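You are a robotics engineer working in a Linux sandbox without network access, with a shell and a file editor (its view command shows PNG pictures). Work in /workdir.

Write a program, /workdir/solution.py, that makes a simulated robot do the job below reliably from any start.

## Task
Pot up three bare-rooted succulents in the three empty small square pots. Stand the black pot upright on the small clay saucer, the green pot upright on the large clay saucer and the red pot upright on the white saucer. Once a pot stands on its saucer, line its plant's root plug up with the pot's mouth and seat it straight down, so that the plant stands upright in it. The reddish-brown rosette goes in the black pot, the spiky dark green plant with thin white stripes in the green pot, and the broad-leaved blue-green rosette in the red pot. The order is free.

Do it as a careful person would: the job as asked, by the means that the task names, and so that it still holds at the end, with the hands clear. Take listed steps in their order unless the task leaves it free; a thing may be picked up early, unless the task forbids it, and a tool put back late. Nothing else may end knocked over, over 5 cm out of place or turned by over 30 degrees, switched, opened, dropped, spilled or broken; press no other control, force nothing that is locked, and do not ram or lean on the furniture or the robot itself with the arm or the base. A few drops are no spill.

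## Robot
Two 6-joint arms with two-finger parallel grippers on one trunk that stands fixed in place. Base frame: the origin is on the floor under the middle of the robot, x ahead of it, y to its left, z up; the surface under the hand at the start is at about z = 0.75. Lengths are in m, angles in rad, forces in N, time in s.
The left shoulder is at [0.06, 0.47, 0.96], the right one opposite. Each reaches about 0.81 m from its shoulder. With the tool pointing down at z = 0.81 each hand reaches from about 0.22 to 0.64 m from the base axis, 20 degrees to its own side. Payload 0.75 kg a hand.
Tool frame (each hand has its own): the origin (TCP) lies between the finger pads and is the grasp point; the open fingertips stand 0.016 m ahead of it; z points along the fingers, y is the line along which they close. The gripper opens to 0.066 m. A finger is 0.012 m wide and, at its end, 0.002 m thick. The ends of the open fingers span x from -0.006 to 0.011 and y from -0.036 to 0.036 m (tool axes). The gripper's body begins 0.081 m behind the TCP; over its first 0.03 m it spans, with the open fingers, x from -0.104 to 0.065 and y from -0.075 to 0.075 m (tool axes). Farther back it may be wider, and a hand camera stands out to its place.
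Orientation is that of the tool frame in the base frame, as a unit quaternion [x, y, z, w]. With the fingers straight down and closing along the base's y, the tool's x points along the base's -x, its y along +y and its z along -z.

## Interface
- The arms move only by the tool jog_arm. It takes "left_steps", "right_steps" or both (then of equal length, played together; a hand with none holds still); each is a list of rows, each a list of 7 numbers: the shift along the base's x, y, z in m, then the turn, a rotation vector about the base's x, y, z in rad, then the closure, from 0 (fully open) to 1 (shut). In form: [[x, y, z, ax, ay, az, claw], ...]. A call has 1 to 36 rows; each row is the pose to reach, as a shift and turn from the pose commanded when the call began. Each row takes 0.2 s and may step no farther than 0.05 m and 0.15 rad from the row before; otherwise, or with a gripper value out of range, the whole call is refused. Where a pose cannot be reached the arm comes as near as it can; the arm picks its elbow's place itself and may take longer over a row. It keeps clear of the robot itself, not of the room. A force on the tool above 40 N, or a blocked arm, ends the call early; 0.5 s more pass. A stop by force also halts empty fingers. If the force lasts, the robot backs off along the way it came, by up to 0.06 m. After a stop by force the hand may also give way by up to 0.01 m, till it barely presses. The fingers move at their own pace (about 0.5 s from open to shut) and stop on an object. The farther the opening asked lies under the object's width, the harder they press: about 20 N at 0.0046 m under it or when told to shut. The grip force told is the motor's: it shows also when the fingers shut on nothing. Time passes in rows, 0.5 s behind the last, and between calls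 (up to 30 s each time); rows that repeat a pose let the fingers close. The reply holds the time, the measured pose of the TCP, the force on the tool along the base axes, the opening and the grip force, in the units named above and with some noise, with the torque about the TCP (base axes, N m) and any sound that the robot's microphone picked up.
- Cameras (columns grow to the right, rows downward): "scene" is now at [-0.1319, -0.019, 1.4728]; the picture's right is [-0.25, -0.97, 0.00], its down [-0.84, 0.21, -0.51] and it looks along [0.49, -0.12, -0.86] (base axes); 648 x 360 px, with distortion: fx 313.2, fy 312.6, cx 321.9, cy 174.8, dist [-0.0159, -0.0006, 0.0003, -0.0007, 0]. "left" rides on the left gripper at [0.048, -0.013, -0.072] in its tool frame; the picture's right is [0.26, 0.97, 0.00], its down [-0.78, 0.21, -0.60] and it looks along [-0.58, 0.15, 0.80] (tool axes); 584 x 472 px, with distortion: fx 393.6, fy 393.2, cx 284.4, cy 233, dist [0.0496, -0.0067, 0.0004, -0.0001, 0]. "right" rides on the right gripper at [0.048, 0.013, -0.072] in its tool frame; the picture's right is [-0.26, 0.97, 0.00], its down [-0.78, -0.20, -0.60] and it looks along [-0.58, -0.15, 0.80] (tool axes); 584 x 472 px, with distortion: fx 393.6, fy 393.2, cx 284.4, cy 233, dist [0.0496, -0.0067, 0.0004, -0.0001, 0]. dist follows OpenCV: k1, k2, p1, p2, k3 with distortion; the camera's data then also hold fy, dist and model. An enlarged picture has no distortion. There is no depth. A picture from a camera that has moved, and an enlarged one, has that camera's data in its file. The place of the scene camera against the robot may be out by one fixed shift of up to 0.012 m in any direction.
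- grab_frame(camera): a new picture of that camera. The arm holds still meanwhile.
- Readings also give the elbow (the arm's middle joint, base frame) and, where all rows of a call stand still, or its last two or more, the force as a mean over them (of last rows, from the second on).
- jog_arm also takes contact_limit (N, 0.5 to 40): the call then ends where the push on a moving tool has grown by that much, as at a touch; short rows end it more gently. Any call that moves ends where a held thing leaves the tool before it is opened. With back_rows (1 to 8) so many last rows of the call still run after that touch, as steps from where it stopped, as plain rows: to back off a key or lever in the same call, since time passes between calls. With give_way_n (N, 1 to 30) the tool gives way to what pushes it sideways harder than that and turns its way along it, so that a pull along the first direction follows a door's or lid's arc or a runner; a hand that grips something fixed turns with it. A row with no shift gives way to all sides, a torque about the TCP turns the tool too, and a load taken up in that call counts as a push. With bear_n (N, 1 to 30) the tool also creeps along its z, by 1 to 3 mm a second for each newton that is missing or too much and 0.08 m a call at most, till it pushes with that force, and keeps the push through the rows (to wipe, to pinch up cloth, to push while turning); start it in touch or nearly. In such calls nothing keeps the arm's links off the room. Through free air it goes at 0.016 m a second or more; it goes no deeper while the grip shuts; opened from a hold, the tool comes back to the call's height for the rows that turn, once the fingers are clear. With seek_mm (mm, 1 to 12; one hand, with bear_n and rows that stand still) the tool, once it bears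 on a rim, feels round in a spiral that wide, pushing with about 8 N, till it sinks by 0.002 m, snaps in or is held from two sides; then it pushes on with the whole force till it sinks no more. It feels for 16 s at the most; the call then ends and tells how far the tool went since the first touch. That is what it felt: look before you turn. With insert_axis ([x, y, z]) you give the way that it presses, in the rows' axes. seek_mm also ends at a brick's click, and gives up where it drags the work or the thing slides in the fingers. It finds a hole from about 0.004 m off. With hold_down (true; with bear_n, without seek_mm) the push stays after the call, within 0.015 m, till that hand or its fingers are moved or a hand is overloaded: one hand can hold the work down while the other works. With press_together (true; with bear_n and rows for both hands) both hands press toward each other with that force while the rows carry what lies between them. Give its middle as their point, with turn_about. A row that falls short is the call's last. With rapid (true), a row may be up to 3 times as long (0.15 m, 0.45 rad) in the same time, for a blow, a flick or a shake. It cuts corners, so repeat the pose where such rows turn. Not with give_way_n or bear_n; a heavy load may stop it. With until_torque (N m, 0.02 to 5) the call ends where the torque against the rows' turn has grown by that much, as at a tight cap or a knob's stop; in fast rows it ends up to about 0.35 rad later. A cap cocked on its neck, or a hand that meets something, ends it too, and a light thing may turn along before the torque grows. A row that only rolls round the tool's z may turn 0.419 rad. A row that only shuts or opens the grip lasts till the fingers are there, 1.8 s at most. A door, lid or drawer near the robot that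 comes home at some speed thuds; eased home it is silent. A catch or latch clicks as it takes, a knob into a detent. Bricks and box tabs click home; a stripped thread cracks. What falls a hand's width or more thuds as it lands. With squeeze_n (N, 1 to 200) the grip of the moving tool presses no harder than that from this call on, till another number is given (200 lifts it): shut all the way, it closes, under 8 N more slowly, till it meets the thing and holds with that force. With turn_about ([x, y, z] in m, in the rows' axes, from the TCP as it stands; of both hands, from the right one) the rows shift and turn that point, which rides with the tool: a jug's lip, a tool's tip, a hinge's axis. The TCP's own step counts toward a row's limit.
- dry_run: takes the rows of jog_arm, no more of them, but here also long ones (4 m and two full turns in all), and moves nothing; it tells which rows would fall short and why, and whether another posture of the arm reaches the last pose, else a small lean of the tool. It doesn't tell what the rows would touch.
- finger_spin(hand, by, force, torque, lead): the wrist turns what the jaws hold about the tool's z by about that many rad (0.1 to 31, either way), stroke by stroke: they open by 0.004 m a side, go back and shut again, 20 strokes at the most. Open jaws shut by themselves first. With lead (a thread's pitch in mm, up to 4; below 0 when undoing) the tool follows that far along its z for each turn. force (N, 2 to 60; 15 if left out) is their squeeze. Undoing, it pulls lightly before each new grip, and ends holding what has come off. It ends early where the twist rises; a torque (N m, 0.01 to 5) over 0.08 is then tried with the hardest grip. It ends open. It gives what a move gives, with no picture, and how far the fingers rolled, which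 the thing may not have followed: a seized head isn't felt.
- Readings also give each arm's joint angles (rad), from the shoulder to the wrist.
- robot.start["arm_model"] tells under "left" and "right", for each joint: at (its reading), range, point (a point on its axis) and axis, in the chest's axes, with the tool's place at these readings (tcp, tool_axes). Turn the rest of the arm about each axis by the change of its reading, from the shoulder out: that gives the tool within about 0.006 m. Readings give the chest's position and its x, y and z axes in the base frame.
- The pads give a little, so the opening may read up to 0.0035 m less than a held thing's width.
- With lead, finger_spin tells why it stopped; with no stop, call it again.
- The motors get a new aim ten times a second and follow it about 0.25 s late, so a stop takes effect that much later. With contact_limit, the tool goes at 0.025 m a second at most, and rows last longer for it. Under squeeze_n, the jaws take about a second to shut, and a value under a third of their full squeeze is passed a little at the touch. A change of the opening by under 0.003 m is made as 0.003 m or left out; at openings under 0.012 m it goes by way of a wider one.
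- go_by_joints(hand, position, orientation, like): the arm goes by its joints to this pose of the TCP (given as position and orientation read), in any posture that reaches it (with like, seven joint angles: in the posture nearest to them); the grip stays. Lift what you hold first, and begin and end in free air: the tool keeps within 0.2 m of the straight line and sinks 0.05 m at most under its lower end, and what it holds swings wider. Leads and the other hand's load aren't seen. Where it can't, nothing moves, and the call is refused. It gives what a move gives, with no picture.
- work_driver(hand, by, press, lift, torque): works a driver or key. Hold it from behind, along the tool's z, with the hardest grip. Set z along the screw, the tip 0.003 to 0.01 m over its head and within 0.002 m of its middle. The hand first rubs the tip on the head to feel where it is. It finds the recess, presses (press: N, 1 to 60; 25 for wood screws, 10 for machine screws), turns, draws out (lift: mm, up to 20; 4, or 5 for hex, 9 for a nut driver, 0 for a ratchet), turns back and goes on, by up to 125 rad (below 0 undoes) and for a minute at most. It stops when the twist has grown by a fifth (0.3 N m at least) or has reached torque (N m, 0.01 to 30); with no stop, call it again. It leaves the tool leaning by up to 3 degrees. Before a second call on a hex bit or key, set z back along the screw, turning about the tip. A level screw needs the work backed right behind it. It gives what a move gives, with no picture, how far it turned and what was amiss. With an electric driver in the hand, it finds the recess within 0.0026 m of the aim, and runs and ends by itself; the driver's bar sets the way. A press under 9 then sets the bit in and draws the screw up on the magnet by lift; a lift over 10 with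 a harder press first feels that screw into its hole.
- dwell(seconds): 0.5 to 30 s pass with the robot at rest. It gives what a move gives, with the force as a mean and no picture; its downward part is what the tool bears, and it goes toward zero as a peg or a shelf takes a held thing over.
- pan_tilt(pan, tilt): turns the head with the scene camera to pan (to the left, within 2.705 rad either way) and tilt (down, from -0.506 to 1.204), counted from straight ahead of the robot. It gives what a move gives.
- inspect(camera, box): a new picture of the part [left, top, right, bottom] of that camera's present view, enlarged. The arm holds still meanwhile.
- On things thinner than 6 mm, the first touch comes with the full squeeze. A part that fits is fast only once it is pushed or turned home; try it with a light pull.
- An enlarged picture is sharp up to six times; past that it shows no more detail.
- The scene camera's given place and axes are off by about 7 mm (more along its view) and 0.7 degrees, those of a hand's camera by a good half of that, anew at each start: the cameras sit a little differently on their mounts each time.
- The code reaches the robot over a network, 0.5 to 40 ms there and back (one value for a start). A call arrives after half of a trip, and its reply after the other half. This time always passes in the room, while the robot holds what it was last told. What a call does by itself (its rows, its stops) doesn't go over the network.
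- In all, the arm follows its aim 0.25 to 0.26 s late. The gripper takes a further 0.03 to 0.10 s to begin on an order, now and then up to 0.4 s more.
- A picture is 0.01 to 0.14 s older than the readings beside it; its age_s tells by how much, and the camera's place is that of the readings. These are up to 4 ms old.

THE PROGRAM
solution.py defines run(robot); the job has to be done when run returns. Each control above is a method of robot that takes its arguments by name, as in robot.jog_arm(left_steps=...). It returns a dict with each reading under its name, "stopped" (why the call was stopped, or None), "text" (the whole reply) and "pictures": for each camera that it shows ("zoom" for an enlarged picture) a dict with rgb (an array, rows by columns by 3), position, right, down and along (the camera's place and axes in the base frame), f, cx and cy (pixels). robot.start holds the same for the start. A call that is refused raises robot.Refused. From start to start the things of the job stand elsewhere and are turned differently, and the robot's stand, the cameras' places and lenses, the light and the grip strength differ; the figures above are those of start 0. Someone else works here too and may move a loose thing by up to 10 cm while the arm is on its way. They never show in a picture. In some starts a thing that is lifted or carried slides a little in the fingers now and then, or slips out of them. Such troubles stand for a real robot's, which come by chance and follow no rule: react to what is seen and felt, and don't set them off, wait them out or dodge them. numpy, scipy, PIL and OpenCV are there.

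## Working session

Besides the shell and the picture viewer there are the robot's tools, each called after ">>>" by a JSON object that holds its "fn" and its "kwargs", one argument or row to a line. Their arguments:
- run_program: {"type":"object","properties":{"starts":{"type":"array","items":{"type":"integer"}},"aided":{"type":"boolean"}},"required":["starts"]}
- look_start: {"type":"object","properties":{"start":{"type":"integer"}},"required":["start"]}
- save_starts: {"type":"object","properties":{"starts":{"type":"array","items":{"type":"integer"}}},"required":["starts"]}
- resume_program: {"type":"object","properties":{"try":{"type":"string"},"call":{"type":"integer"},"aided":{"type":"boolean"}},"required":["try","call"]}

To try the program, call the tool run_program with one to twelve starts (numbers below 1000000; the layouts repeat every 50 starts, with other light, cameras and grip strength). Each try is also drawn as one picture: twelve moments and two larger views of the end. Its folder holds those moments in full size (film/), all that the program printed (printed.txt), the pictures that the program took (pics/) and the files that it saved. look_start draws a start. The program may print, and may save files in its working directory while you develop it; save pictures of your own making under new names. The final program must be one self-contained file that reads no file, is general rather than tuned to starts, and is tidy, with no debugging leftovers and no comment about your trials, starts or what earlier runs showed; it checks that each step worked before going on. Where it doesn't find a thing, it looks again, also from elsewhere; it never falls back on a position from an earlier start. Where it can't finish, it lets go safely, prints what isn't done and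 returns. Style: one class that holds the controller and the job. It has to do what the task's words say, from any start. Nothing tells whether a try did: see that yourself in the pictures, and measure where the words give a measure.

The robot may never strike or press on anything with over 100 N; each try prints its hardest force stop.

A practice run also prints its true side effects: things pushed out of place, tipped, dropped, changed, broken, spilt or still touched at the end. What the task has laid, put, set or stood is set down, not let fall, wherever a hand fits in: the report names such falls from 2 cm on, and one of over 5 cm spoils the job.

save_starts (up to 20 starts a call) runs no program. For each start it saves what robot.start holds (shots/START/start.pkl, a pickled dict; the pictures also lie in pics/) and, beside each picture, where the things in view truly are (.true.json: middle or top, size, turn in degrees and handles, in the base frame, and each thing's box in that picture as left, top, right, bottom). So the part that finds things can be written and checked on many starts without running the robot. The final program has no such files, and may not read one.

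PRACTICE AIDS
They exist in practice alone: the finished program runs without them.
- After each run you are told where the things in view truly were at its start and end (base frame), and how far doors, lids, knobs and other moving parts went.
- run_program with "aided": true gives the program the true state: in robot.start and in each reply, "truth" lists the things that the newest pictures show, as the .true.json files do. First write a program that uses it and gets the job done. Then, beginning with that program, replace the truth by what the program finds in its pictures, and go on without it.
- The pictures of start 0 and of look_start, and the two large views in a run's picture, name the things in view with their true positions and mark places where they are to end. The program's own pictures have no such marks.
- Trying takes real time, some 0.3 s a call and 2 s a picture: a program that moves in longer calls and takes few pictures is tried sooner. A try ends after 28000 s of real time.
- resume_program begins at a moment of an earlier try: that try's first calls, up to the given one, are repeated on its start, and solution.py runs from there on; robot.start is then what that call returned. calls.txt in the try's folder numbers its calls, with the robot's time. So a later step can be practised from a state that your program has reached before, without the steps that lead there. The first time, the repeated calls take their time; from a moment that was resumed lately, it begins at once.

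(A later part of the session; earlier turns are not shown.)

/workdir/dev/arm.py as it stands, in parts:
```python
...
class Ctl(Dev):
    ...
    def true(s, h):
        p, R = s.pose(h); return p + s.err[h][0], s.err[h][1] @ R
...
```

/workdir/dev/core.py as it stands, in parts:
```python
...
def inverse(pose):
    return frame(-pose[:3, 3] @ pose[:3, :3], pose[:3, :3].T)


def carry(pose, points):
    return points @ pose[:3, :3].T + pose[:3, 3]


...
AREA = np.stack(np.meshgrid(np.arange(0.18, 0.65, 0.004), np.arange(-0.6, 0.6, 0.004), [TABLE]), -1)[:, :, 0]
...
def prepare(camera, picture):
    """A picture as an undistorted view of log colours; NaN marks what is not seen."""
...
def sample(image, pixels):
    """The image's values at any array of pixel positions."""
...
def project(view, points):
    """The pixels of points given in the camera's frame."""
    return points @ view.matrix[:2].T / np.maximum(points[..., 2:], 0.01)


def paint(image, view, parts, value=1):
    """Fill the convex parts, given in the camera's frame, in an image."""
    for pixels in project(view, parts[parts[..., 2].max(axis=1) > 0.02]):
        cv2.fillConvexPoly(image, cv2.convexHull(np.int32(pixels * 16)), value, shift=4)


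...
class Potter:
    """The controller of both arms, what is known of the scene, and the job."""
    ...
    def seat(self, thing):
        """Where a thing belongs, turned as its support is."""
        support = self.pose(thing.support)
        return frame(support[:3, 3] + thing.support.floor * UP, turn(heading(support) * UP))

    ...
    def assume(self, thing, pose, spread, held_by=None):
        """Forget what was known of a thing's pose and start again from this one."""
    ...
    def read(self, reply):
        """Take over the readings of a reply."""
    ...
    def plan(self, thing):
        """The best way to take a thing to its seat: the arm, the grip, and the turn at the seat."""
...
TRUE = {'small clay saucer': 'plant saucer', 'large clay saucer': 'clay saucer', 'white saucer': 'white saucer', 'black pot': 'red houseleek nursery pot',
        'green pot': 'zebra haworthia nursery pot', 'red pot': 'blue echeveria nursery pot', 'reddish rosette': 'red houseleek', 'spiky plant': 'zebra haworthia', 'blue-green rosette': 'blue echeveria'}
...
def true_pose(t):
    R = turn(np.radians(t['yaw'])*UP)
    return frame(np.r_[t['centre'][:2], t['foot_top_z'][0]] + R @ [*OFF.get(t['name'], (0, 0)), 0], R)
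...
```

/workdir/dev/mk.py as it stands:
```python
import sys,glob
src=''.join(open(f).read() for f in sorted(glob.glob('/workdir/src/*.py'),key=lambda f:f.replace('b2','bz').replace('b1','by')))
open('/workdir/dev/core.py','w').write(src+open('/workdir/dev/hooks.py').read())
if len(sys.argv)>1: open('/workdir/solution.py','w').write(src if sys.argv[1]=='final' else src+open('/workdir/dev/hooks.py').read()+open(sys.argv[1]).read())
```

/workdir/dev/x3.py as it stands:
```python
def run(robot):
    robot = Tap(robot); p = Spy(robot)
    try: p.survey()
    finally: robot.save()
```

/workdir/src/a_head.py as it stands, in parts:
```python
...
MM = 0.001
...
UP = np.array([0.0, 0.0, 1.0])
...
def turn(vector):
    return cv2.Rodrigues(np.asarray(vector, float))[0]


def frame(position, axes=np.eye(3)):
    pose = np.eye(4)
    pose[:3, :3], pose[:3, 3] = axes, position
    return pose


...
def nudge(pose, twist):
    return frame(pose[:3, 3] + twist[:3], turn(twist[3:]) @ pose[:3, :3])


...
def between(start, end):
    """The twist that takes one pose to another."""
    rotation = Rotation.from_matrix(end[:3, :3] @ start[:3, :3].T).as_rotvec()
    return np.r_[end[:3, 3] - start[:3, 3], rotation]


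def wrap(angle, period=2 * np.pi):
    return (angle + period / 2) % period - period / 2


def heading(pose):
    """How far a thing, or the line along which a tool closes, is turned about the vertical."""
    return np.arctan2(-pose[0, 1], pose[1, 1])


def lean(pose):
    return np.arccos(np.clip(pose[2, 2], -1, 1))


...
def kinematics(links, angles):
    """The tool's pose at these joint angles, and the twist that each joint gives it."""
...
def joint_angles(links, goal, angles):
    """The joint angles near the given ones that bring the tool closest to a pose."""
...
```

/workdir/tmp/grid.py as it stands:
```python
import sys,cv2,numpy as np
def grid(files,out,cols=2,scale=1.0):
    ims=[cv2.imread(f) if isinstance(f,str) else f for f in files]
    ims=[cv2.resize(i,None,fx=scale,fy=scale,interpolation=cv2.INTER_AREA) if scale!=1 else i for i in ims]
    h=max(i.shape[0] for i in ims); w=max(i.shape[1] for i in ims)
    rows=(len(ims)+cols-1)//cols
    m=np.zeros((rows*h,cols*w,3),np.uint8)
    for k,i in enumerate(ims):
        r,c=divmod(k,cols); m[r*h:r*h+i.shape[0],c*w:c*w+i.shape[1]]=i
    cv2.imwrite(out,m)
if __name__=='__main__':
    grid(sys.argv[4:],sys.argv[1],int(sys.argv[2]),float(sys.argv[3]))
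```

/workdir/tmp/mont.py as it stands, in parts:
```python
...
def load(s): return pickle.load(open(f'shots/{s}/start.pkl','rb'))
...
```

>>> {"fn": "run_program", "kwargs": {
  "starts": [0,1,2,3],
  "aided": true
}}

```text
start 0: the program crashed; ended at 0 s after 0 calls; force stops 0; side effects: none; picture: runs/014_start0/film.png
truly, at the start (base frame, m): red houseleek nursery pot middle [0.351, 0.126, 0.779], turned -12.0 degrees; pot saucer top [0.467, 0.118, 0.758], turned -85.0 degrees; zebra haworthia nursery pot middle [0.324, -0.072, 0.779], turned -172.0 degrees; clay saucer top [0.458, -0.107, 0.758], turned 88.0 degrees; blue echeveria nursery pot middle [0.322, -0.431, 0.779], turned -140.0 degrees; saucer top [0.482, -0.385, 0.754], turned 101.0 degrees; red houseleek middle [0.468, 0.272, 0.793], turned -145.0 degrees; pot spare top [0.351, 0.126, 0.753], turned -12.0 degrees; zebra haworthia middle [0.306, 0.045, 0.803], turned -12.0 degrees; pot spare top [0.324, -0.072, 0.753], turned -172.0 degrees; blue echeveria middle [0.309, -0.158, 0.797], turned -30.0 degrees; pot red top [0.322, -0.431, 0.753], turned -140.0 degrees; plant saucer middle [0.467, 0.118, 0.76], turned -85.0 degrees; white saucer middle [0.482, -0.385, 0.761], turned 101.0 degrees; clay saucer middle [0.458, -0.107, 0.764], turned 88.0 degrees; metal scoop middle [0.595, 0.25, 0.771], turned 82.0 degrees
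truly, at the end (base frame, m): red houseleek nursery pot middle [0.351, 0.126, 0.779], turned -12.0 degrees; pot saucer top [0.467, 0.118, 0.758], turned -85.0 degrees; zebra haworthia nursery pot middle [0.324, -0.072, 0.779], turned -172.0 degrees; clay saucer top [0.458, -0.107, 0.758], turned 88.0 degrees; blue echeveria nursery pot middle [0.322, -0.431, 0.779], turned -140.0 degrees; saucer top [0.482, -0.385, 0.754], turned 101.0 degrees; red houseleek middle [0.468, 0.272, 0.793], turned -145.0 degrees; pot spare top [0.351, 0.126, 0.753], turned -12.0 degrees; zebra haworthia middle [0.306, 0.045, 0.803], turned -12.0 degrees; pot spare top [0.324, -0.072, 0.753], turned -172.0 degrees; blue echeveria middle [0.309, -0.158, 0.797], turned -30.0 degrees; pot red top [0.322, -0.431, 0.753], turned -140.0 degrees; plant saucer middle [0.467, 0.118, 0.76], turned -85.0 degrees; white saucer middle [0.482, -0.385, 0.761], turned 101.0 degrees; clay saucer middle [0.458, -0.107, 0.764], turned 88.0 degrees; metal scoop middle [0.595, 0.25, 0.771], turned 82.0 degrees
Traceback (most recent call last):
  File "solution.py", line 912, in run
    try: p.survey()
         ~~~~~~~~^^
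  File "solution.py", line 909, in survey
    s.say('SURVEY'); Potter.survey(s, *a); s.say('FOUND', *[t.name + (s.err(t) if t.known else ' MISSING') for t in s.things])
                     ~~~~~~~~~~~~~^^^^^^^
  File "solution.py", line 651, in survey
    self.park(arm)
    ~~~~~~~~~^^^^^
  File "solution.py", line 738, in park
    self.travel(arm, goal)
    ~~~~~~~~~~~^^^^^^^^^^^
  File "solution.py", line 728, in travel
    if self.room(line(arm.links, *ends, 0.03), load) > 0.015:
                 ^^^^
NameError: name 'line' is not defined. Did you mean: 'slice'?

start 1: the program crashed; ended at 0 s after 0 calls; force stops 0; side effects: none; picture: runs/014_start1/film.png
truly, at the start (base frame, m): red houseleek nursery pot middle [0.435, 0.073, 0.779], turned 113.0 degrees; pot saucer top [0.491, 0.184, 0.758], turned -14.0 degrees; zebra haworthia nursery pot middle [0.347, -0.112, 0.779], turned -100.0 degrees; clay saucer top [0.51, -0.05, 0.758], turned -90.0 degrees; blue echeveria nursery pot middle [0.417, -0.448, 0.779], turned -150.0 degrees; saucer top [0.521, -0.243, 0.754], turned 94.0 degrees; red houseleek middle [0.5, 0.337, 0.793], turned 133.0 degrees; pot spare top [0.435, 0.073, 0.753], turned 113.0 degrees; zebra haworthia middle [0.352, 0.04, 0.803], turned -104.0 degrees; pot spare top [0.347, -0.112, 0.753], turned -100.0 degrees; blue echeveria middle [0.354, -0.256, 0.797], turned 18.0 degrees; pot red top [0.417, -0.448, 0.753], turned -150.0 degrees; plant saucer middle [0.491, 0.184, 0.76], turned -14.0 degrees; clay saucer middle [0.51, -0.05, 0.764], turned -90.0 degrees; white saucer middle [0.521, -0.243, 0.761], turned 94.0 degrees; metal scoop middle [0.645, 0.25, 0.771], turned 82.0 degrees
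truly, at the end (base frame, m): red houseleek nursery pot middle [0.435, 0.073, 0.779], turned 113.0 degrees; pot saucer top [0.491, 0.184, 0.758], turned -14.0 degrees; zebra haworthia nursery pot middle [0.347, -0.112, 0.779], turned -100.0 degrees; clay saucer top [0.51, -0.05, 0.758], turned -90.0 degrees; blue echeveria nursery pot middle [0.417, -0.448, 0.779], turned -150.0 degrees; saucer top [0.521, -0.243, 0.754], turned 94.0 degrees; red houseleek middle [0.5, 0.337, 0.793], turned 133.0 degrees; pot spare top [0.435, 0.073, 0.753], turned 113.0 degrees; zebra haworthia middle [0.352, 0.04, 0.803], turned -104.0 degrees; pot spare top [0.347, -0.112, 0.753], turned -100.0 degrees; blue echeveria middle [0.354, -0.256, 0.797], turned 18.0 degrees; pot red top [0.417, -0.448, 0.753], turned -150.0 degrees; plant saucer middle [0.491, 0.184, 0.76], turned -14.0 degrees; clay saucer middle [0.51, -0.05, 0.764], turned -90.0 degrees; white saucer middle [0.521, -0.243, 0.761], turned 94.0 degrees; metal scoop middle [0.645, 0.25, 0.771], turned 82.0 degrees
Traceback (most recent call last):
  File "solution.py", line 912, in run
    try: p.survey()
         ~~~~~~~~^^
  File "solution.py", line 909, in survey
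    s.say('SURVEY'); Potter.survey(s, *a); s.say('FOUND', *[t.name + (s.err(t) if t.known else ' MISSING') for t in s.things])
                     ~~~~~~~~~~~~~^^^^^^^
  File "solution.py", line 651, in survey
    self.park(arm)
    ~~~~~~~~~^^^^^
  File "solution.py", line 738, in park
    self.travel(arm, goal)
    ~~~~~~~~~~~^^^^^^^^^^^
  File "solution.py", line 728, in travel
    if self.room(line(arm.links, *ends, 0.03), load) > 0.015:
                 ^^^^
NameError: name 'line' is not defined. Did you mean: 'slice'?

start 2: the program crashed; ended at 0 s after 0 calls; force stops 0; side effects: none; picture: runs/014_start2/film.png
truly, at the start (base frame, m): red houseleek nursery pot middle [0.307, 0.126, 0.779], turned 152.0 degrees; pot saucer top [0.449, 0.098, 0.758], turned 60.0 degrees; zebra haworthia nursery pot middle [0.3, -0.112, 0.779], turned 56.0 degrees; clay saucer top [0.485, -0.087, 0.758], turned 29.0 degrees; blue echeveria nursery pot middle [0.333, -0.41, 0.779], turned 18.0 degrees; saucer top [0.519, -0.352, 0.754], turned -160.0 degrees; red houseleek middle [0.293, 0.235, 0.793], turned -174.0 degrees; pot spare top [0.307, 0.126, 0.753], turned 152.0 degrees; zebra haworthia middle [0.308, -0.011, 0.803], turned -70.0 degrees; pot spare top [0.3, -0.112, 0.753], turned 56.0 degrees; blue echeveria middle [0.305, -0.272, 0.797], turned -84.0 degrees; pot red top [0.333, -0.41, 0.753], turned 18.0 degrees; plant saucer middle [0.449, 0.098, 0.76], turned 60.0 degrees; white saucer middle [0.519, -0.352, 0.761], turned -160.0 degrees; clay saucer middle [0.485, -0.087, 0.764], turned 29.0 degrees
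truly, at the end (base frame, m): red houseleek nursery pot middle [0.307, 0.126, 0.779], turned 152.0 degrees; pot saucer top [0.449, 0.098, 0.758], turned 60.0 degrees; zebra haworthia nursery pot middle [0.3, -0.112, 0.779], turned 56.0 degrees; clay saucer top [0.485, -0.087, 0.758], turned 29.0 degrees; blue echeveria nursery pot middle [0.333, -0.41, 0.779], turned 18.0 degrees; saucer top [0.519, -0.352, 0.754], turned -160.0 degrees; red houseleek middle [0.293, 0.235, 0.793], turned -174.0 degrees; pot spare top [0.307, 0.126, 0.753], turned 152.0 degrees; zebra haworthia middle [0.308, -0.011, 0.803], turned -70.0 degrees; pot spare top [0.3, -0.112, 0.753], turned 56.0 degrees; blue echeveria middle [0.305, -0.272, 0.797], turned -84.0 degrees; pot red top [0.333, -0.41, 0.753], turned 18.0 degrees; plant saucer middle [0.449, 0.098, 0.76], turned 60.0 degrees; white saucer middle [0.519, -0.352, 0.761], turned -160.0 degrees; clay saucer middle [0.485, -0.087, 0.764], turned 29.0 degrees
Traceback (most recent call last):
  File "solution.py", line 912, in run
    try: p.survey()
         ~~~~~~~~^^
  File "solution.py", line 909, in survey
    s.say('SURVEY'); Potter.survey(s, *a); s.say('FOUND', *[t.name + (s.err(t) if t.known else ' MISSING') for t in s.things])
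                     ~~~~~~~~~~~~~^^^^^^^
  File "solution.py", line 651, in survey
    self.park(arm)
    ~~~~~~~~~^^^^^
  File "solution.py", line 738, in park
    self.travel(arm, goal)
    ~~~~~~~~~~~^^^^^^^^^^^
  File "solution.py", line 728, in travel
    if self.room(line(arm.links, *ends, 0.03), load) > 0.015:
                 ^^^^
NameError: name 'line' is not defined. Did you mean: 'slice'?

start 3: the program crashed; ended at 0 s after 0 calls; force stops 0; side effects: none; picture: runs/014_start3/film.png
truly, at the start (base frame, m): red houseleek nursery pot middle [0.344, 0.185, 0.779], turned 22.0 degrees; pot saucer top [0.445, 0.278, 0.758], turned 5.0 degrees; zebra haworthia nursery pot middle [0.394, -0.206, 0.779], turned 105.0 degrees; clay saucer top [0.474, -0.06, 0.758], turned 175.0 degrees; blue echeveria nursery pot middle [0.322, -0.401, 0.779], turned -15.0 degrees; saucer top [0.481, -0.386, 0.754], turned 96.0 degrees; red houseleek middle [0.312, 0.316, 0.793], turned 85.0 degrees; pot spare top [0.344, 0.185, 0.753], turned 22.0 degrees; zebra haworthia middle [0.305, 0.013, 0.803], turned -176.0 degrees; pot spare top [0.394, -0.206, 0.753], turned 105.0 degrees; blue echeveria middle [0.304, -0.179, 0.797], turned -67.0 degrees; pot red top [0.322, -0.401, 0.753], turned -15.0 degrees; clay saucer middle [0.474, -0.06, 0.764], turned 175.0 degrees; white saucer middle [0.481, -0.386, 0.761], turned 96.0 degrees; plant saucer middle [0.445, 0.278, 0.76], turned 5.0 degrees; metal scoop middle [0.595, 0.25, 0.771], turned 82.0 degrees
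truly, at the end (base frame, m): red houseleek nursery pot middle [0.344, 0.185, 0.779], turned 22.0 degrees; pot saucer top [0.445, 0.278, 0.758], turned 5.0 degrees; zebra haworthia nursery pot middle [0.394, -0.206, 0.779], turned 105.0 degrees; clay saucer top [0.474, -0.06, 0.758], turned 175.0 degrees; blue echeveria nursery pot middle [0.322, -0.401, 0.779], turned -15.0 degrees; saucer top [0.481, -0.386, 0.754], turned 96.0 degrees; red houseleek middle [0.312, 0.316, 0.793], turned 85.0 degrees; pot spare top [0.344, 0.185, 0.753], turned 22.0 degrees; zebra haworthia middle [0.305, 0.013, 0.803], turned -176.0 degrees; pot spare top [0.394, -0.206, 0.753], turned 105.0 degrees; blue echeveria middle [0.304, -0.179, 0.797], turned -67.0 degrees; pot red top [0.322, -0.401, 0.753], turned -15.0 degrees; clay saucer middle [0.474, -0.06, 0.764], turned 175.0 degrees; white saucer middle [0.481, -0.386, 0.761], turned 96.0 degrees; plant saucer middle [0.445, 0.278, 0.76], turned 5.0 degrees; metal scoop middle [0.595, 0.25, 0.771], turned 82.0 degrees
Traceback (most recent call last):
  File "solution.py", line 912, in run
    try: p.survey()
         ~~~~~~~~^^
  File "solution.py", line 909, in survey
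    s.say('SURVEY'); Potter.survey(s, *a); s.say('FOUND', *[t.name + (s.err(t) if t.known else ' MISSING') for t in s.things])
                     ~~~~~~~~~~~~~^^^^^^^
  File "solution.py", line 651, in survey
    self.park(arm)
    ~~~~~~~~~^^^^^
  File "solution.py", line 738, in park
    self.travel(arm, goal)
    ~~~~~~~~~~~^^^^^^^^^^^
  File "solution.py", line 728, in travel
    if self.room(line(arm.links, *ends, 0.03), load) > 0.015:
                 ^^^^
NameError: name 'line' is not defined. Did you mean: 'slice'?
```

```bash
cd /workdir && python3 - <<'E'
s=open('src/a_head.py').read()
s=s.rstrip()+'''


def bearing(links, pose):
    """The direction from an arm's shoulder to a pose."""
    x, y = pose[:2, 3] - links.points[0, :2]
    return np.arctan2(y, x)


def line(links, start, goal, step):
    """The tool's poses along a straight line, eased at both ends.  The tool turns the way
    round that keeps the wrist off its stop."""
    yaws = [bearing(links, pose) + wrap(heading(pose) - bearing(links, pose))
            for pose in (start, goal)]
    spin = np.r_[0, 0, 0, (yaws[1] - yaws[0]) * UP]
    rest = between(nudge(start, spin), goal)
    count = max(np.linalg.norm(rest[:3]) / step, (abs(spin[5]) + np.linalg.norm(rest[3:])) / 0.1)
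    shares = (1 - np.cos(np.linspace(0, np.pi, int(count * np.pi / 2) + 3)[1:])) / 2
    return [nudge(nudge(start, share * spin), share * rest) for share in shares]


def strain(links, goal):
    """How awkward a pose is for an arm; it grows fast towards the end of a joint's range."""
    angles = joint_angles(links, goal, links.zero)
    if np.abs(between(kinematics(links, angles)[0], goal)).max() > MM:
        return np.inf
    _, shoulder, elbow, twist, wrist, roll = wrap(angles)
    margins = np.array([elbow - 0.8, 2.9 - elbow, shoulder + 1.7, 1.2 - shoulder, wrist - 0.2,
                        2.1 - wrist, 1.7 - abs(twist), 3.0 - abs(roll)])
    return np.inf if margins.min() < 0 else np.exp(-margins / 0.15).sum() + 0.02 * abs(roll)

'''
open('src/a_head.py','w').write(s)
E
cat >> dev/mk.py <<'E'
import symtable,builtins,ast
text=open('/workdir/solution.py').read(); top=symtable.symtable(text,'s','exec'); have={s.get_name() for s in top.get_symbols() if s.is_assigned() or s.is_imported() or s.is_namespace()}|set(dir(builtins))
def walk(t):
    for s in t.get_symbols():
        if s.is_global() and s.is_referenced() and s.get_name() not in have: print('UNDEFINED',s.get_name(),t.get_name())
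    for c in t.get_children(): walk(c)
walk(top)
tree=ast.parse(src); cls=[n for n in tree.body if isinstance(n,ast.ClassDef) and n.name=='Potter'][0]
attrs={n.name for n in cls.body if isinstance(n,ast.FunctionDef)}|{n.attr for n in ast.walk(cls) if isinstance(n,ast.Attribute) and isinstance(n.ctx,ast.Store)}
for n in ast.walk(cls):
    if isinstance(n,ast.Attribute) and isinstance(n.value,ast.Name) and n.value.id=='self' and n.attr not in attrs: print('NO ATTRIBUTE',n.attr,n.lineno)
E
python3 dev/mk.py dev/x3.py; cat > tmp/t11.py <<'E'
import sys,time; sys.path[:0]=['dev','tmp']
from core import *
np.set_printoptions(precision=2)
class Fake:
    def __init__(s,start): s.start=start
import json,glob
for s in range(0,30):
    start=pickle.load(open(f'shots/{s}/start.pkl','rb')); p=Potter(Fake(start)); T={}
    for f in glob.glob(f'shots/{s}/pics/*.true.json')+glob.glob(f'shots/{s}/*.true.json'):
        J=json.load(open(f)); J=J if isinstance(J,list) else J.get('things',J)
        for t in J:
            if 'centre' in t: T[t['name']]=t
    if any(TRUE[t.name] not in T for t in p.things): print(s,'incomplete'); continue
    for t in p.things: p.assume(t,true_pose(T[TRUE[t.name]]),np.zeros(6))
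    t0=time.time(); out=[]
    for t in p.things[3:]:
        pl=p.plan(t); out.append('%s %.1f'%(t.name[:5],pl.cost)+(' %s s%.0f p%.2f'%(pl.arm.name[0],heading(pl.grip)/np.pi*2%4,np.pi-lean(pl.grip)) if pl.cost<np.inf else ''))
        if t.support.support is None: p.assume(t,p.seat(t)@frame([0,0,0],turn((pl.spin if pl.cost<np.inf else 0)*UP)),np.zeros(6))
    print(s,' | '.join(out),round(time.time()-t0,1))
E
python3 tmp/t11.py
```

```text
0 black 0.4 l s3 p0.25 | green 0.5 r s3 p0.05 | red p 0.3 r s1 p0.05 | reddi 0.5 l s1 p0.05 | spiky 0.5 r s1 p0.45 | blue- 0.2 r s2 p0.05 5.2
1 black 1.0 l s3 p0.05 | green 0.9 r s1 p0.45 | red p 0.3 r s2 p0.05 | reddi 0.3 l s2 p0.05 | spiky 2.3 r s1 p0.45 | blue- 1.1 r s2 p0.05 5.3
2 black 0.5 l s1 p0.05 | green 0.6 r s0 p0.25 | red p 0.3 r s0 p0.05 | reddi 0.5 l s1 p0.05 | spiky 0.4 r s1 p0.45 | blue- 0.2 r s2 p0.05 5.0
3 black 0.1 l s3 p0.05 | green 0.8 r s0 p0.45 | red p 0.3 r s1 p0.05 | reddi 0.3 l s3 p0.05 | spiky 0.4 r s3 p0.45 | blue- 0.2 r s2 p0.05 5.3
4 black 0.2 l s3 p0.05 | green 0.6 r s2 p0.05 | red p 0.2 r s1 p0.05 | reddi 0.3 l s0 p0.05 | spiky 0.4 r s1 p0.45 | blue- 0.2 r s2 p0.05 4.9
5 black 0.3 l s0 p0.05 | green 0.7 l s2 p0.25 | red p 0.2 r s0 p0.05 | reddi 0.5 l s1 p0.05 | spiky 0.3 l s1 p0.45 | blue- 0.2 r s2 p0.05 4.7
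6 black 0.4 l s0 p0.05 | green 0.9 r s1 p0.25 | red p 0.3 r s3 p0.05 | reddi 0.4 l s0 p0.05 | spiky 0.4 r s3 p0.45 | blue- 0.3 r s2 p0.05 5.0
7 black 0.3 l s1 p0.05 | green 1.2 r s1 p0.45 | red p 0.3 r s3 p0.05 | reddi 0.5 l s2 p0.05 | spiky 0.5 r s3 p0.45 | blue- 0.2 r s2 p0.05 5.2
8 black 0.2 l s0 p0.05 | green inf | red p 0.3 r s1 p0.05 | reddi 0.2 l s1 p0.05 | spiky inf | blue- 0.4 r s2 p0.05 5.2
9 black 0.1 l s0 p0.05 | green 1.3 r s0 p0.45 | red p 0.3 r s2 p0.05 | reddi 0.3 l s1 p0.05 | spiky 0.5 r s1 p0.45 | blue- 0.5 r s2 p0.05 5.0
10 black 0.2 l s2 p0.05 | green 0.6 r s2 p0.25 | red p 0.2 r s0 p0.05 | reddi 0.3 l s3 p0.05 | spiky 0.3 r s1 p0.45 | blue- 0.3 r s2 p0.05 4.8
11 black 0.2 l s3 p0.05 | green 1.0 r s1 p0.25 | red p 0.3 r s1 p0.05 | reddi 0.2 l s0 p0.05 | spiky 0.4 r s3 p0.45 | blue- 0.3 r s2 p0.05 6.1
12 black 0.3 l s1 p0.05 | green 19.4 l s2 p0.45 | red p 0.6 r s2 p0.25 | reddi 0.2 l s2 p0.05 | spiky 1.4 l s3 p0.45 | blue- 0.6 r s2 p0.25 5.6
13 black 0.2 l s2 p0.05 | green 2.3 l s1 p0.45 | red p 0.2 r s1 p0.05 | reddi 0.2 l s2 p0.05 | spiky 0.6 l s3 p0.45 | blue- 1.3 r s2 p0.05 5.6
14 black 0.1 l s2 p0.05 | green 0.6 r s1 p0.25 | red p 0.4 r s1 p0.05 | reddi 0.4 l s0 p0.05 | spiky 0.5 r s3 p0.45 | blue- 0.2 r s2 p0.05 5.0
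15 black 0.2 l s0 p0.05 | green 0.5 r s0 p0.25 | red p 0.5 r s1 p0.05 | reddi 0.3 l s0 p0.05 | spiky 0.3 r s1 p0.45 | blue- 0.3 r s2 p0.05 5.0
16 black 0.2 l s1 p0.05 | green 1.8 l s1 p0.45 | red p 0.3 r s2 p0.05 | reddi 0.3 l s2 p0.05 | spiky 1.2 l s3 p0.45 | blue- 0.2 r s2 p0.05 5.2
17 black 0.1 l s1 p0.05 | green 0.7 l s3 p0.25 | red p 0.2 r s2 p0.05 | reddi 0.3 l s2 p0.05 | spiky 0.6 l s3 p0.45 | blue- 0.2 r s2 p0.05 4.9
18 incomplete
19 black 0.4 l s2 p0.05 | green 14.3 l s3 p0.45 | red p 0.3 r s2 p0.05 | reddi 0.4 l s0 p0.05 | spiky 1.5 l s3 p0.45 | blue- 0.3 r s2 p0.05 5.4
20 black 0.3 l s0 p0.05 | green 1.6 l s1 p0.45 | red p 0.7 r s2 p0.25 | reddi 0.3 l s1 p0.05 | spiky 0.8 l s1 p0.45 | blue- 0.7 r s2 p0.25 5.9
21 black 0.6 l s2 p0.25 | green 1.1 r s1 p0.45 | red p 0.4 r s1 p0.05 | reddi 0.6 l s0 p0.25 | spiky 0.4 r s1 p0.45 | blue- 1.8 r s2 p0.05 6.8
22 black 0.2 l s3 p0.05 | green 1.3 r s3 p0.45 | red p 0.5 r s2 p0.25 | reddi 0.2 l s2 p0.05 | spiky 0.7 r s1 p0.45 | blue- 0.9 r s2 p0.05 5.9
23 black 0.3 l s0 p0.05 | green 0.8 r s0 p0.25 | red p 0.3 r s3 p0.05 | reddi 0.3 l s0 p0.05 | spiky 0.5 r s1 p0.45 | blue- 0.2 r s2 p0.05 6.9
24 black 0.2 l s0 p0.05 | green 0.7 r s2 p0.25 | red p 0.4 r s2 p0.05 | reddi 0.3 l s1 p0.05 | spiky 0.4 l s3 p0.45 | blue- 1.7 r s2 p0.05 6.5
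25 black 0.5 l s3 p0.05 | green 1.2 r s2 p0.45 | red p 0.2 r s3 p0.05 | reddi 0.4 l s0 p0.05 | spiky 0.7 r s3 p0.45 | blue- 0.3 r s2 p0.05 7.1
26 black 0.3 l s1 p0.05 | green inf | red p 0.3 r s0 p0.05 | reddi 0.3 l s2 p0.05 | spiky inf | blue- 0.3 r s2 p0.05 6.7
27 black 0.2 l s3 p0.05 | green 0.8 r s1 p0.25 | red p 0.4 r s2 p0.05 | reddi 0.2 l s0 p0.05 | spiky 0.4 l s3 p0.45 | blue- 0.2 r s2 p0.05 5.1
28 black 0.2 l s3 p0.05 | green 0.7 l s0 p0.25 | red p 0.3 r s0 p0.05 | reddi 0.6 l s1 p0.05 | spiky 0.5 l s3 p0.45 | blue- 0.2 r s2 p0.05 6.5
29 incomplete
```

>>> {"fn": "run_program", "kwargs": {
  "starts": [1,8,12],
  "aided": true
}}

```text
start 1: the program ran to its end; ended at 36 s after 38 calls; force stops 0; side effects: none; picture: runs/015_start1/film.png
truly, at the start (base frame, m): red houseleek nursery pot middle [0.435, 0.073, 0.779], turned 113.0 degrees; pot saucer top [0.491, 0.184, 0.758], turned -14.0 degrees; zebra haworthia nursery pot middle [0.347, -0.112, 0.779], turned -100.0 degrees; clay saucer top [0.51, -0.05, 0.758], turned -90.0 degrees; blue echeveria nursery pot middle [0.417, -0.448, 0.779], turned -150.0 degrees; saucer top [0.521, -0.243, 0.754], turned 94.0 degrees; red houseleek middle [0.5, 0.337, 0.793], turned 133.0 degrees; pot spare top [0.435, 0.073, 0.753], turned 113.0 degrees; zebra haworthia middle [0.352, 0.04, 0.803], turned -104.0 degrees; pot spare top [0.347, -0.112, 0.753], turned -100.0 degrees; blue echeveria middle [0.354, -0.256, 0.797], turned 18.0 degrees; pot red top [0.417, -0.448, 0.753], turned -150.0 degrees; plant saucer middle [0.491, 0.184, 0.76], turned -14.0 degrees; clay saucer middle [0.51, -0.05, 0.764], turned -90.0 degrees; white saucer middle [0.521, -0.243, 0.761], turned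 94.0 degrees; metal scoop middle [0.645, 0.25, 0.771], turned 82.0 degrees
truly, at the end (base frame, m): red houseleek nursery pot middle [0.435, 0.073, 0.779], turned 113.0 degrees; pot saucer top [0.491, 0.184, 0.758], turned -14.0 degrees; zebra haworthia nursery pot middle [0.347, -0.112, 0.779], turned -100.0 degrees; clay saucer top [0.51, -0.05, 0.758], turned -90.0 degrees; blue echeveria nursery pot middle [0.417, -0.448, 0.779], turned -150.0 degrees; saucer top [0.521, -0.243, 0.754], turned 94.0 degrees; red houseleek middle [0.5, 0.337, 0.793], turned 133.0 degrees; pot spare top [0.435, 0.073, 0.753], turned 113.0 degrees; zebra haworthia middle [0.352, 0.04, 0.803], turned -104.0 degrees; pot spare top [0.347, -0.112, 0.753], turned -100.0 degrees; blue echeveria middle [0.354, -0.256, 0.797], turned 18.0 degrees; pot red top [0.417, -0.448, 0.753], turned -150.0 degrees; white saucer middle [0.521, -0.243, 0.761], turned 94.0 degrees; plant saucer middle [0.491, 0.184, 0.76], turned -14.0 degrees; watering jug middle [0.685, 0.535, 0.822], turned 110.0 degrees

start 8: the program ran to its end; ended at 34 s after 29 calls; force stops 0; side effects: none; picture: runs/015_start8/film.png
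truly, at the start (base frame, m): red houseleek nursery pot middle [0.353, 0.151, 0.779], turned -101.0 degrees; pot saucer top [0.49, 0.248, 0.758], turned -87.0 degrees; zebra haworthia nursery pot middle [0.375, -0.089, 0.779], turned 133.0 degrees; clay saucer top [0.538, -0.012, 0.758], turned -16.0 degrees; blue echeveria nursery pot middle [0.379, -0.39, 0.779], turned -82.0 degrees; saucer top [0.561, -0.305, 0.754], turned -118.0 degrees; red houseleek middle [0.354, 0.306, 0.793], turned -145.0 degrees; pot spare top [0.353, 0.151, 0.753], turned -101.0 degrees; zebra haworthia middle [0.375, 0.05, 0.803], turned 30.0 degrees; pot spare top [0.375, -0.089, 0.753], turned 133.0 degrees; blue echeveria middle [0.353, -0.211, 0.797], turned -43.0 degrees; pot red top [0.379, -0.39, 0.753], turned -82.0 degrees; plant saucer middle [0.49, 0.248, 0.76], turned -87.0 degrees; clay saucer middle [0.538, -0.012, 0.764], turned -16.0 degrees; white saucer middle [0.561, -0.305, 0.761], turned -118.0 degrees
truly, at the end (base frame, m): red houseleek nursery pot middle [0.353, 0.151, 0.779], turned -101.0 degrees; pot saucer top [0.49, 0.248, 0.758], turned -87.0 degrees; zebra haworthia nursery pot middle [0.375, -0.089, 0.779], turned 133.0 degrees; clay saucer top [0.538, -0.012, 0.758], turned -16.0 degrees; blue echeveria nursery pot middle [0.379, -0.39, 0.779], turned -82.0 degrees; saucer top [0.561, -0.305, 0.754], turned -118.0 degrees; red houseleek middle [0.354, 0.306, 0.793], turned -145.0 degrees; pot spare top [0.353, 0.151, 0.753], turned -101.0 degrees; zebra haworthia middle [0.375, 0.05, 0.803], turned 30.0 degrees; pot spare top [0.375, -0.089, 0.753], turned 133.0 degrees; blue echeveria middle [0.353, -0.211, 0.797], turned -43.0 degrees;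 pot red top [0.379, -0.39, 0.753], turned -82.0 degrees; plant saucer middle [0.49, 0.248, 0.76], turned -87.0 degrees; white saucer middle [0.561, -0.305, 0.761], turned -118.0 degrees; watering jug middle [0.685, 0.535, 0.822], turned 110.0 degrees

start 12: the program ran to its end; ended at 36 s after 36 calls; force stops 0; side effects: none; picture: runs/015_start12/film.png
truly, at the start (base frame, m): red houseleek nursery pot middle [0.383, 0.156, 0.779], turned 179.0 degrees; pot saucer top [0.489, 0.199, 0.758], turned 176.0 degrees; zebra haworthia nursery pot middle [0.374, -0.018, 0.779], turned 115.0 degrees; clay saucer top [0.551, 0.04, 0.758], turned 173.0 degrees; blue echeveria nursery pot middle [0.359, -0.289, 0.779], turned -72.0 degrees; saucer top [0.532, -0.149, 0.754], turned 179.0 degrees; red houseleek middle [0.448, 0.418, 0.793], turned -174.0 degrees; pot spare top [0.383, 0.156, 0.753], turned 179.0 degrees; zebra haworthia middle [0.372, 0.081, 0.803], turned 4.0 degrees; pot spare top [0.374, -0.018, 0.753], turned 115.0 degrees; blue echeveria middle [0.36, -0.131, 0.797], turned 174.0 degrees; pot red top [0.359, -0.289, 0.753], turned -72.0 degrees; plant saucer middle [0.489, 0.199, 0.76], turned 176.0 degrees; white saucer middle [0.532, -0.149, 0.761], turned 179.0 degrees; clay saucer middle [0.551, 0.04, 0.764], turned 173.0 degrees; metal scoop middle [0.645, 0.3, 0.771], turned 82.0 degrees
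truly, at the end (base frame, m): red houseleek nursery pot middle [0.383, 0.156, 0.779], turned 179.0 degrees; pot saucer top [0.489, 0.199, 0.758], turned 176.0 degrees; zebra haworthia nursery pot middle [0.374, -0.018, 0.779], turned 115.0 degrees; clay saucer top [0.551, 0.04, 0.758], turned 173.0 degrees; blue echeveria nursery pot middle [0.359, -0.289, 0.779], turned -72.0 degrees; saucer top [0.532, -0.149, 0.754], turned 179.0 degrees; red houseleek middle [0.448, 0.418, 0.793], turned -174.0 degrees; pot spare top [0.383, 0.156, 0.753], turned 179.0 degrees; zebra haworthia middle [0.372, 0.081, 0.803], turned 4.0 degrees; pot spare top [0.374, -0.018, 0.753], turned 115.0 degrees; blue echeveria middle [0.36, -0.131, 0.797], turned 174.0 degrees; pot red top [0.359, -0.289, 0.753], turned -72.0 degrees; plant saucer middle [0.489, 0.199, 0.76], turned 176.0 degrees; metal scoop middle [0.645, 0.3, 0.771], turned 82.0 degrees; watering jug middle [0.685, 0.585, 0.822], turned 110.0 degrees
```

```bash
cd /workdir && for s in 1 8 12; do cat runs/015_start$s/log.txt | cut -c1-330; done
```

```text
0 SURVEY
1   move left [-13.  351.4   7.7] err [-0.   0.3  5.9 -1.   0.3  0.1] w 65.9
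2   move left [ 0.  -0.3 -5.9] err [-1.9  0.7  0.5 -0.3  0.5  0.1] w 65.9
3   move right [ -54.1 -131.   -67.3] err [-1.6 -0.5  1.6  0.3  0.2 -0.3] w 65.9
6     scene 6 small clay saucer 137 1.00 [9.0 10.3 0.0|0|t0/0]
6     scene 6 small clay saucer 137 1.00 [9.0 10.3 0.0|0|t0/0]
7     scene 7 large clay saucer 204 0.91 [14.3 9.5 0.0|0|t0/0]
7     scene 7 large clay saucer 204 0.91 [14.3 9.5 0.0|0|t0/0]
8     scene 8 white saucer 226 0.97 [17.8 7.1 -0.0|0|t0/0]
8     scene 8 white saucer 226 0.97 [17.8 7.1 -0.0|0|t0/0]
9     scene 9 black pot 188 0.09 [70.4 119.9 9.0|-20|t0/0]
10     scene 10 black pot 192 0.61 [-73.7 -180.0 -0.1|-32|t0/0]
11     scene 11 black pot 188 0.19 [229.3 -47.5 0.0|-11|t0/0]
12     scene 12 black pot 188 0.60 [13.3 4.4 -0.0|-0|t0/0]
13     scene 13 black pot 188 0.19 [-257.1 75.3 0.0|-23|t0/0]
14     scene 14 black pot 188 0.27 [50.9 250.0 0.0|13|t0/0]
14     scene 10 black pot 192 0.61 [-73.7 -180.0 -0.1|-32|t0/0]
15     scene 15 green pot 188 0.03 [177.0 70.3 8.1|29|t0/0]
16     scene 16 green pot 192 0.11 [306.9 160.4 0.0|8|t0/0]
17     scene 17 green pot 188 0.22 [43.7 156.8 -0.0|-41|t0/0]
18     scene 18 green pot 192 0.18 [36.8 -140.3 0.0|-11|t0/0]
19     scene 19 green pot 188 0.09 [298.8 -488.2 -0.0|24|t0/0]
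20     scene 20 green pot 192 0.03 [278.1 597.6 -0.0|-42|t0/0]
20     scene 17 green pot 188 0.22 [43.7 156.8 -0.0|-41|t0/0]
21     scene 21 red pot 188 0.00 [120.2 212.6 4.0|-30|t0/0]
22     scene 22 red pot 188 0.82 [17.6 7.4 0.1|0|t0/0]
22     scene 22 red pot 188 0.82 [17.6 7.4 0.1|0|t0/0]
23     scene 23 reddish rosette 104 0.16 [-139.2 -447.4 3.3|-125|t1/0]
24     scene 24 reddish rosette 180 0.26 [102.0 -842.6 0.0|150|t0/0]
25     scene 25 reddish rosette 172 0.70 [9.5 8.7 -0.0|-0|t0/0]
26     scene 26 reddish rosette 184 0.09 [4.2 -413.6 0.0|176|t0/0]
27     scene 27 reddish rosette 185 0.08 [-65.1 -345.6 0.0|-47|t0/0]
28     scene 28 reddish rosette 176 0.10 [-66.4 -162.8 0.0|28|t0/0]
28     scene 25 reddish rosette 172 0.70 [9.5 8.7 -0.0|-0|t0/0]
29     scene 29 spiky plant 282 0.24 [309.0 7.2 0.0|-12|t0/0]
30     scene 30 spiky plant 273 0.17 [245.2 441.0 -0.0|-7|t0/0]
31     scene 31 spiky plant 280 0.12 [228.1 128.8 -0.0|70|t0/0]
32     scene 32 spiky plant 278 0.91 [14.2 7.2 -0.0|1|t0/0]
32     scene 32 spiky plant 278 0.91 [14.2 7.2 -0.0|1|t0/0]
33     scene 33 blue-green rosette 165 0.13 [86.5 -185.9 3.1|28|t1/0]
34     scene 34 blue-green rosette 171 0.16 [298.8 306.9 0.0|172|t0/0]
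35     scene 35 blue-green rosette 210 0.16 [265.4 735.6 0.0|-108|t0/0]
36     scene 36 blue-green rosette 218 0.20 [290.4 -339.0 -0.0|-82|t0/0]
37     scene 37 blue-green rosette 212 0.19 [233.1 423.2 -0.0|42|t0/0]
38     scene 38 blue-green rosette 225 0.08 [-100.1 566.0 0.0|102|t0/0]
38     scene 36 blue-green rosette 218 0.20 [290.4 -339.0 -0.0|-82|t0/0]
38 FOUND small clay saucer[11.6 9.3 0.0|0|t0/0] large clay saucer[14.3 9.5 0.0|0|t0/0] white saucer[16.5 9.5 -0.0|0|t0/0] black pot[-73.2 -177.9 -0.1|-32|t0/0] green pot MISSING red pot[18.7 8.2 0.1|0|t0/0] reddish rosette[9.9 8.9 -0.0|-0|t0/0] spiky plant[14.2 7.2 -0.0|1|t0/0] blue-green rosette MISSING
0 SURVEY
1   move left [ 52.4 355.4 -37.7] err [-0.6 -0.1  6.1 -1.1  0.2  0.1] w 66.0
2   move left [ 0.6  0.1 -6.1] err [-1.   0.8 -2.4 -0.2  0.4  0.1] w 66.0
3   move right [  25.3 -259.1  -59.3] err [-0.1 -1.2  1.7  0.7  0.   0.1] w 66.0
4   move right [ 0.1  1.2 -1.7] err [-0.2 -1.8  0.8  0.3  0.2  0.1] w 66.0
7     scene 7 small clay saucer 137 1.00 [12.3 -4.8 -0.0|0|t0/0]
7     scene 7 small clay saucer 137 1.00 [12.3 -4.8 -0.0|0|t0/0]
8     scene 8 large clay saucer 203 1.00 [13.6 -2.8 0.0|0|t0/0]
8     scene 8 large clay saucer 203 1.00 [13.6 -2.8 0.0|0|t0/0]
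9     scene 9 white saucer 226 0.96 [12.1 -4.4 0.1|0|t0/0]
9     scene 9 white saucer 226 0.96 [12.1 -4.4 0.1|0|t0/0]
10     scene 10 black pot 192 0.15 [147.3 90.9 5.5|26|t1/0]
11     scene 11 black pot 188 0.76 [13.1 -3.4 0.0|-0|t0/0]
11     scene 11 black pot 188 0.76 [13.1 -3.4 0.0|-0|t0/0]
12     scene 12 green pot 188 0.07 [169.8 75.3 5.9|7|t0/0]
13     scene 13 green pot 188 0.90 [9.8 -2.8 0.0|-0|t0/0]
13     scene 13 green pot 188 0.90 [9.8 -2.8 0.0|-0|t0/0]
14     scene 14 red pot 188 0.00 [190.7 81.2 4.0|-8|t0/0]
15     scene 15 red pot 188 0.82 [5.1 -1.0 0.1|-1|t0/0]
15     scene 15 red pot 188 0.82 [5.1 -1.0 0.1|-1|t0/0]
16     scene 16 reddish rosette 105 0.13 [10.4 -153.5 3.9|163|t1/0]
17     scene 17 reddish rosette 183 0.26 [231.2 -829.4 0.0|-101|t0/0]
18     scene 18 reddish rosette 176 0.69 [12.5 -0.4 -0.0|-1|t0/0]
19     scene 19 reddish rosette 176 0.06 [91.2 -327.9 0.0|-169|t0/0]
20     scene 20 reddish rosette 180 0.16 [-92.2 -796.7 0.0|-49|t0/0]
21     scene 21 reddish rosette 177 0.13 [-91.4 113.7 0.0|54|t0/0]
21     scene 18 reddish rosette 176 0.69 [12.5 -0.4 -0.0|-1|t0/0]
22     scene 22 spiky plant 210 0.15 [8.2 -139.0 2.5|-153|t0/0]
23     scene 23 spiky plant 274 0.75 [9.1 -0.5 -0.0|-0|t0/0]
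23     scene 23 spiky plant 274 0.75 [9.1 -0.5 -0.0|-0|t0/0]
24     scene 24 blue-green rosette 163 0.16 [29.4 -182.5 2.7|83|t1/0]
25     scene 25 blue-green rosette 170 0.19 [292.1 242.4 -0.0|-129|t0/0]
26     scene 26 blue-green rosette 178 0.17 [269.9 682.8 -0.0|-76|t0/0]
27     scene 27 blue-green rosette 230 0.69 [8.7 -2.0 0.0|-1|t0/0]
28     scene 28 blue-green rosette 160 0.25 [271.0 -396.8 -0.0|-10|t0/0]
29     scene 29 blue-green rosette 200 0.15 [239.6 367.6 0.0|-76|t0/0]
29     scene 27 blue-green rosette 230 0.69 [8.7 -2.0 0.0|-1|t0/0]
29 FOUND small clay saucer[12.8 -2.0 -0.0|0|t0/0] large clay saucer[10.4 -2.6 -0.1|0|t0/0] white saucer[8.4 -2.8 -0.0|0|t0/0] black pot[12.0 -1.4 0.0|-1|t0/0] green pot[9.9 -1.7 0.0|-0|t0/0] red pot[7.2 -1.4 0.1|-1|t0/0] reddish rosette[13.9 -1.2 -0.0|-1|t0/0] spiky plant[10.0 -1.3 -0.0|-0|t0/0] blue-green rosette[8.7 -2.0 0.0|-
0 SURVEY
1   move left [-46.6 258.3  42.9] err [ 0.1 -1.2  3.5 -0.7  0.3  0.1] w 65.9
2   move left [-0.1  1.2 -3.5] err [-0.5  0.1  0.6 -0.4  0.3 -0. ] w 65.9
3   move right [ -44.9 -255.2   16.2] err [-0.2  1.4  3.7  1.   0.4 -0.3] w 65.9
4   move right [ 0.2 -1.4 -3.7] err [-0.9 -1.2  0.7  0.2  0.5  0.2] w 65.9
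7     scene 7 small clay saucer 137 0.95 [-0.8 6.8 -0.0|0|t0/0]
7     scene 7 small clay saucer 137 0.95 [-0.8 6.8 -0.0|0|t0/0]
8     scene 8 large clay saucer 204 0.99 [0.7 5.8 -0.1|0|t0/0]
8     scene 8 large clay saucer 204 0.99 [0.7 5.8 -0.1|0|t0/0]
9     scene 9 white saucer 226 0.02 [-283.5 -452.7 -0.0|0|t0/0]
10     scene 10 white saucer 226 0.93 [-1.1 4.8 -0.0|0|t0/0]
10     scene 10 white saucer 226 0.93 [-1.1 4.8 -0.0|0|t0/0]
11     scene 11 black pot 188 0.10 [105.2 46.8 6.9|2|t0/0]
12     scene 12 black pot 192 0.37 [46.9 250.4 0.0|40|t0/0]
13     scene 13 black pot 188 0.32 [47.1 -769.9 0.0|-2|t0/0]
14     scene 14 black pot 192 0.38 [-16.3 -283.7 -0.0|-4|t0/0]
15     scene 15 black pot 172 0.37 [257.1 -757.4 0.0|-1|t0/0]
16     scene 16 black pot 188 0.66 [0.3 6.6 -0.0|-0|t0/0]
16     scene 16 black pot 188 0.66 [0.3 6.6 -0.0|-0|t0/0]
17     scene 17 green pot 192 0.00 [176.4 63.4 8.0|-25|t0/0]
18     scene 18 green pot 188 0.95 [-2.9 6.4 0.0|-0|t0/0]
18     scene 18 green pot 188 0.95 [-2.9 6.4 0.0|-0|t0/0]
19     scene 19 red pot 192 0.00 [169.2 144.8 4.0|-18|t0/0]
20     scene 20 red pot 188 0.86 [-7.6 7.0 0.0|-1|t0/0]
20     scene 20 red pot 188 0.86 [-7.6 7.0 0.0|-1|t0/0]
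21     scene 21 reddish rosette 105 0.25 [-70.4 -252.8 2.3|-119|t0/0]
22     scene 22 reddish rosette 188 0.29 [122.1 -887.2 0.0|-62|t0/0]
23     scene 23 reddish rosette 179 0.24 [-89.8 -1020.3 0.0|-43|t0/0]
24     scene 24 reddish rosette 169 0.19 [-1.7 -397.3 -0.0|132|t0/0]
25     scene 25 reddish rosette 180 0.79 [1.3 9.8 -0.0|-1|t0/0]
25     scene 25 reddish rosette 180 0.79 [1.3 9.8 -0.0|-1|t0/0]
26     scene 26 spiky plant 233 0.21 [-2.8 -89.5 2.3|-143|t1/0]
27     scene 27 spiky plant 267 0.16 [204.2 135.9 -0.0|-180|t0/0]
28     scene 28 spiky plant 274 0.15 [223.9 442.9 -0.0|-114|t0/0]
29     scene 29 spiky plant 249 0.26 [243.2 16.5 -0.0|130|t0/0]
30     scene 30 spiky plant 300 0.90 [-3.2 8.4 -0.1|1|t0/0]
30     scene 30 spiky plant 300 0.90 [-3.2 8.4 -0.1|1|t0/0]
31     scene 31 blue-green rosette 138 0.27 [-13.3 -147.7 2.6|65|t0/0]
32     scene 32 blue-green rosette 179 0.23 [283.7 242.6 0.0|30|t0/0]
33     scene 33 blue-green rosette 237 0.17 [213.6 354.6 -0.0|122|t0/0]
34     scene 34 blue-green rosette 228 0.13 [241.6 658.3 -0.0|-35|t0/0]
35     scene 35 blue-green rosette 235 0.14 [162.1 -400.7 -0.0|-113|t0/0]
36     scene 36 blue-green rosette 220 0.05 [-120.3 475.4 0.0|148|t0/0]
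36     scene 31 blue-green rosette 138 0.27 [-13.3 -147.7 2.6|65|t0/0]
36 FOUND small clay saucer[-0.8 7.9 0.1|0|t0/0] large clay saucer[-2.9 7.0 -0.0|0|t0/0] white saucer[-4.9 6.6 -0.0|0|t0/0] black pot[-1.4 8.6 -0.0|-1|t0/0] green pot[-3.6 8.4 0.0|-1|t0/0] red pot[-6.9 7.9 0.0|-1|t0/0] reddish rosette[2.3 9.9 -0.0|-1|t0/0] spiky plant[-3.2 8.4 -0.1|1|t0/0] blue-green rosette MISSING
```

```bash
cd /workdir && cat > dev/cols.py <<'E'
import sys; sys.path[:0]=['dev','tmp']
from core import *
np.set_printoptions(precision=2)
A=pickle.load(open('dev/aligned.pkl','rb'))
class Fake:
    def __init__(s,start): s.start=start
out={}; O=[]
for s in range(12):
    D=pickle.load(open(f'runs/006_start{s}/log.pkl','rb')); p=Potter(Fake(D['start'])); e=D['log'][0]
    a=[a for a in A if a['s']==s and a['k']==2][0]; v=prepare('scene',e['pic']); v.pose=a['eye']; O.append((D['start'],v,{t.name:true_pose(e['truth'][TRUE[t.name]]) for t in p.things}))
    col=sample(v.colour,project(v,carry(inverse(v.pose),AREA))); med=np.nanmedian(col[:,15:85].reshape(-1,3),0); out.setdefault('table abs',[]).append(med)
    for t in p.things:
        m=np.zeros(v.colour.shape[:2],np.uint8); parts=t.layers[-1 if t.period<2 else 0][1]; paint(m,v,carry(inverse(v.pose)@O[-1][2][t.name],parts)); m=cv2.erode(m,np.ones((3,3),np.uint8))
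        c=v.colour[m>0]-med; out.setdefault(t.name,[]).append(np.r_[np.nanmedian(c@np.array([[1,-1,0],[0,1,-1],[1/3]*3]).T,0),np.nanstd(c@np.array([[1,-1,0],[0,1,-1],[1/3]*3]).T,0)])
for n,c in out.items(): c=np.array(c); print(n,'mean',c.mean(0),'between',c.std(0)[:3])
pickle.dump([({k:x for k,x in st.items() if k!='pictures'},v,T) for st,v,T in O],open('dev/overviews.pkl','wb'))
ims=[]
for st,v,T in O[:6]:
    col=sample(v.colour,project(v,carry(inverse(v.pose),AREA+[0,0,.03]))); im=np.uint8(255*((np.exp(np.nan_to_num(col[...,::-1],nan=3))-12).clip(0,255)/255)**.7).transpose(1,0,2)[::-1,::-1]; ims.append(cv2.resize(im,None,fx=2.3,fy=2.3))
from grid import grid; grid(ims,'tmp/g.png',2,1)
E
python3 dev/cols.py
```

```text
table abs mean [4.61 4.36 4.14] between [0.07 0.1  0.15]
small clay saucer mean [0.25 0.11 0.48 0.05 0.04 0.16] between [0.03 0.03 0.11]
large clay saucer mean [0.18 0.05 0.59 0.09 0.06 0.2 ] between [0.04 0.03 0.12]
white saucer mean [-0.24 -0.2   1.18  0.01  0.03  0.06] between [0.04 0.04 0.09]
black pot mean [-0.11 -0.15 -0.68  0.04  0.05  0.41] between [0.02 0.04 0.22]
green pot mean [-0.49  0.12 -0.31  0.09  0.04  0.39] between [0.06 0.03 0.24]
red pot mean [ 0.82  0.19 -0.13  0.14  0.07  0.33] between [0.03 0.03 0.21]
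reddish rosette mean [ 0.12  0.15 -0.27  0.06  0.06  0.16] between [0.01 0.03 0.2 ]
spiky plant mean [-0.32  0.04 -0.01  0.05  0.04  0.17] between [0.02 0.03 0.24]
blue-green rosette mean [-0.34  0.04  0.14  0.06  0.05  0.25] between [0.03 0.03 0.19]
```

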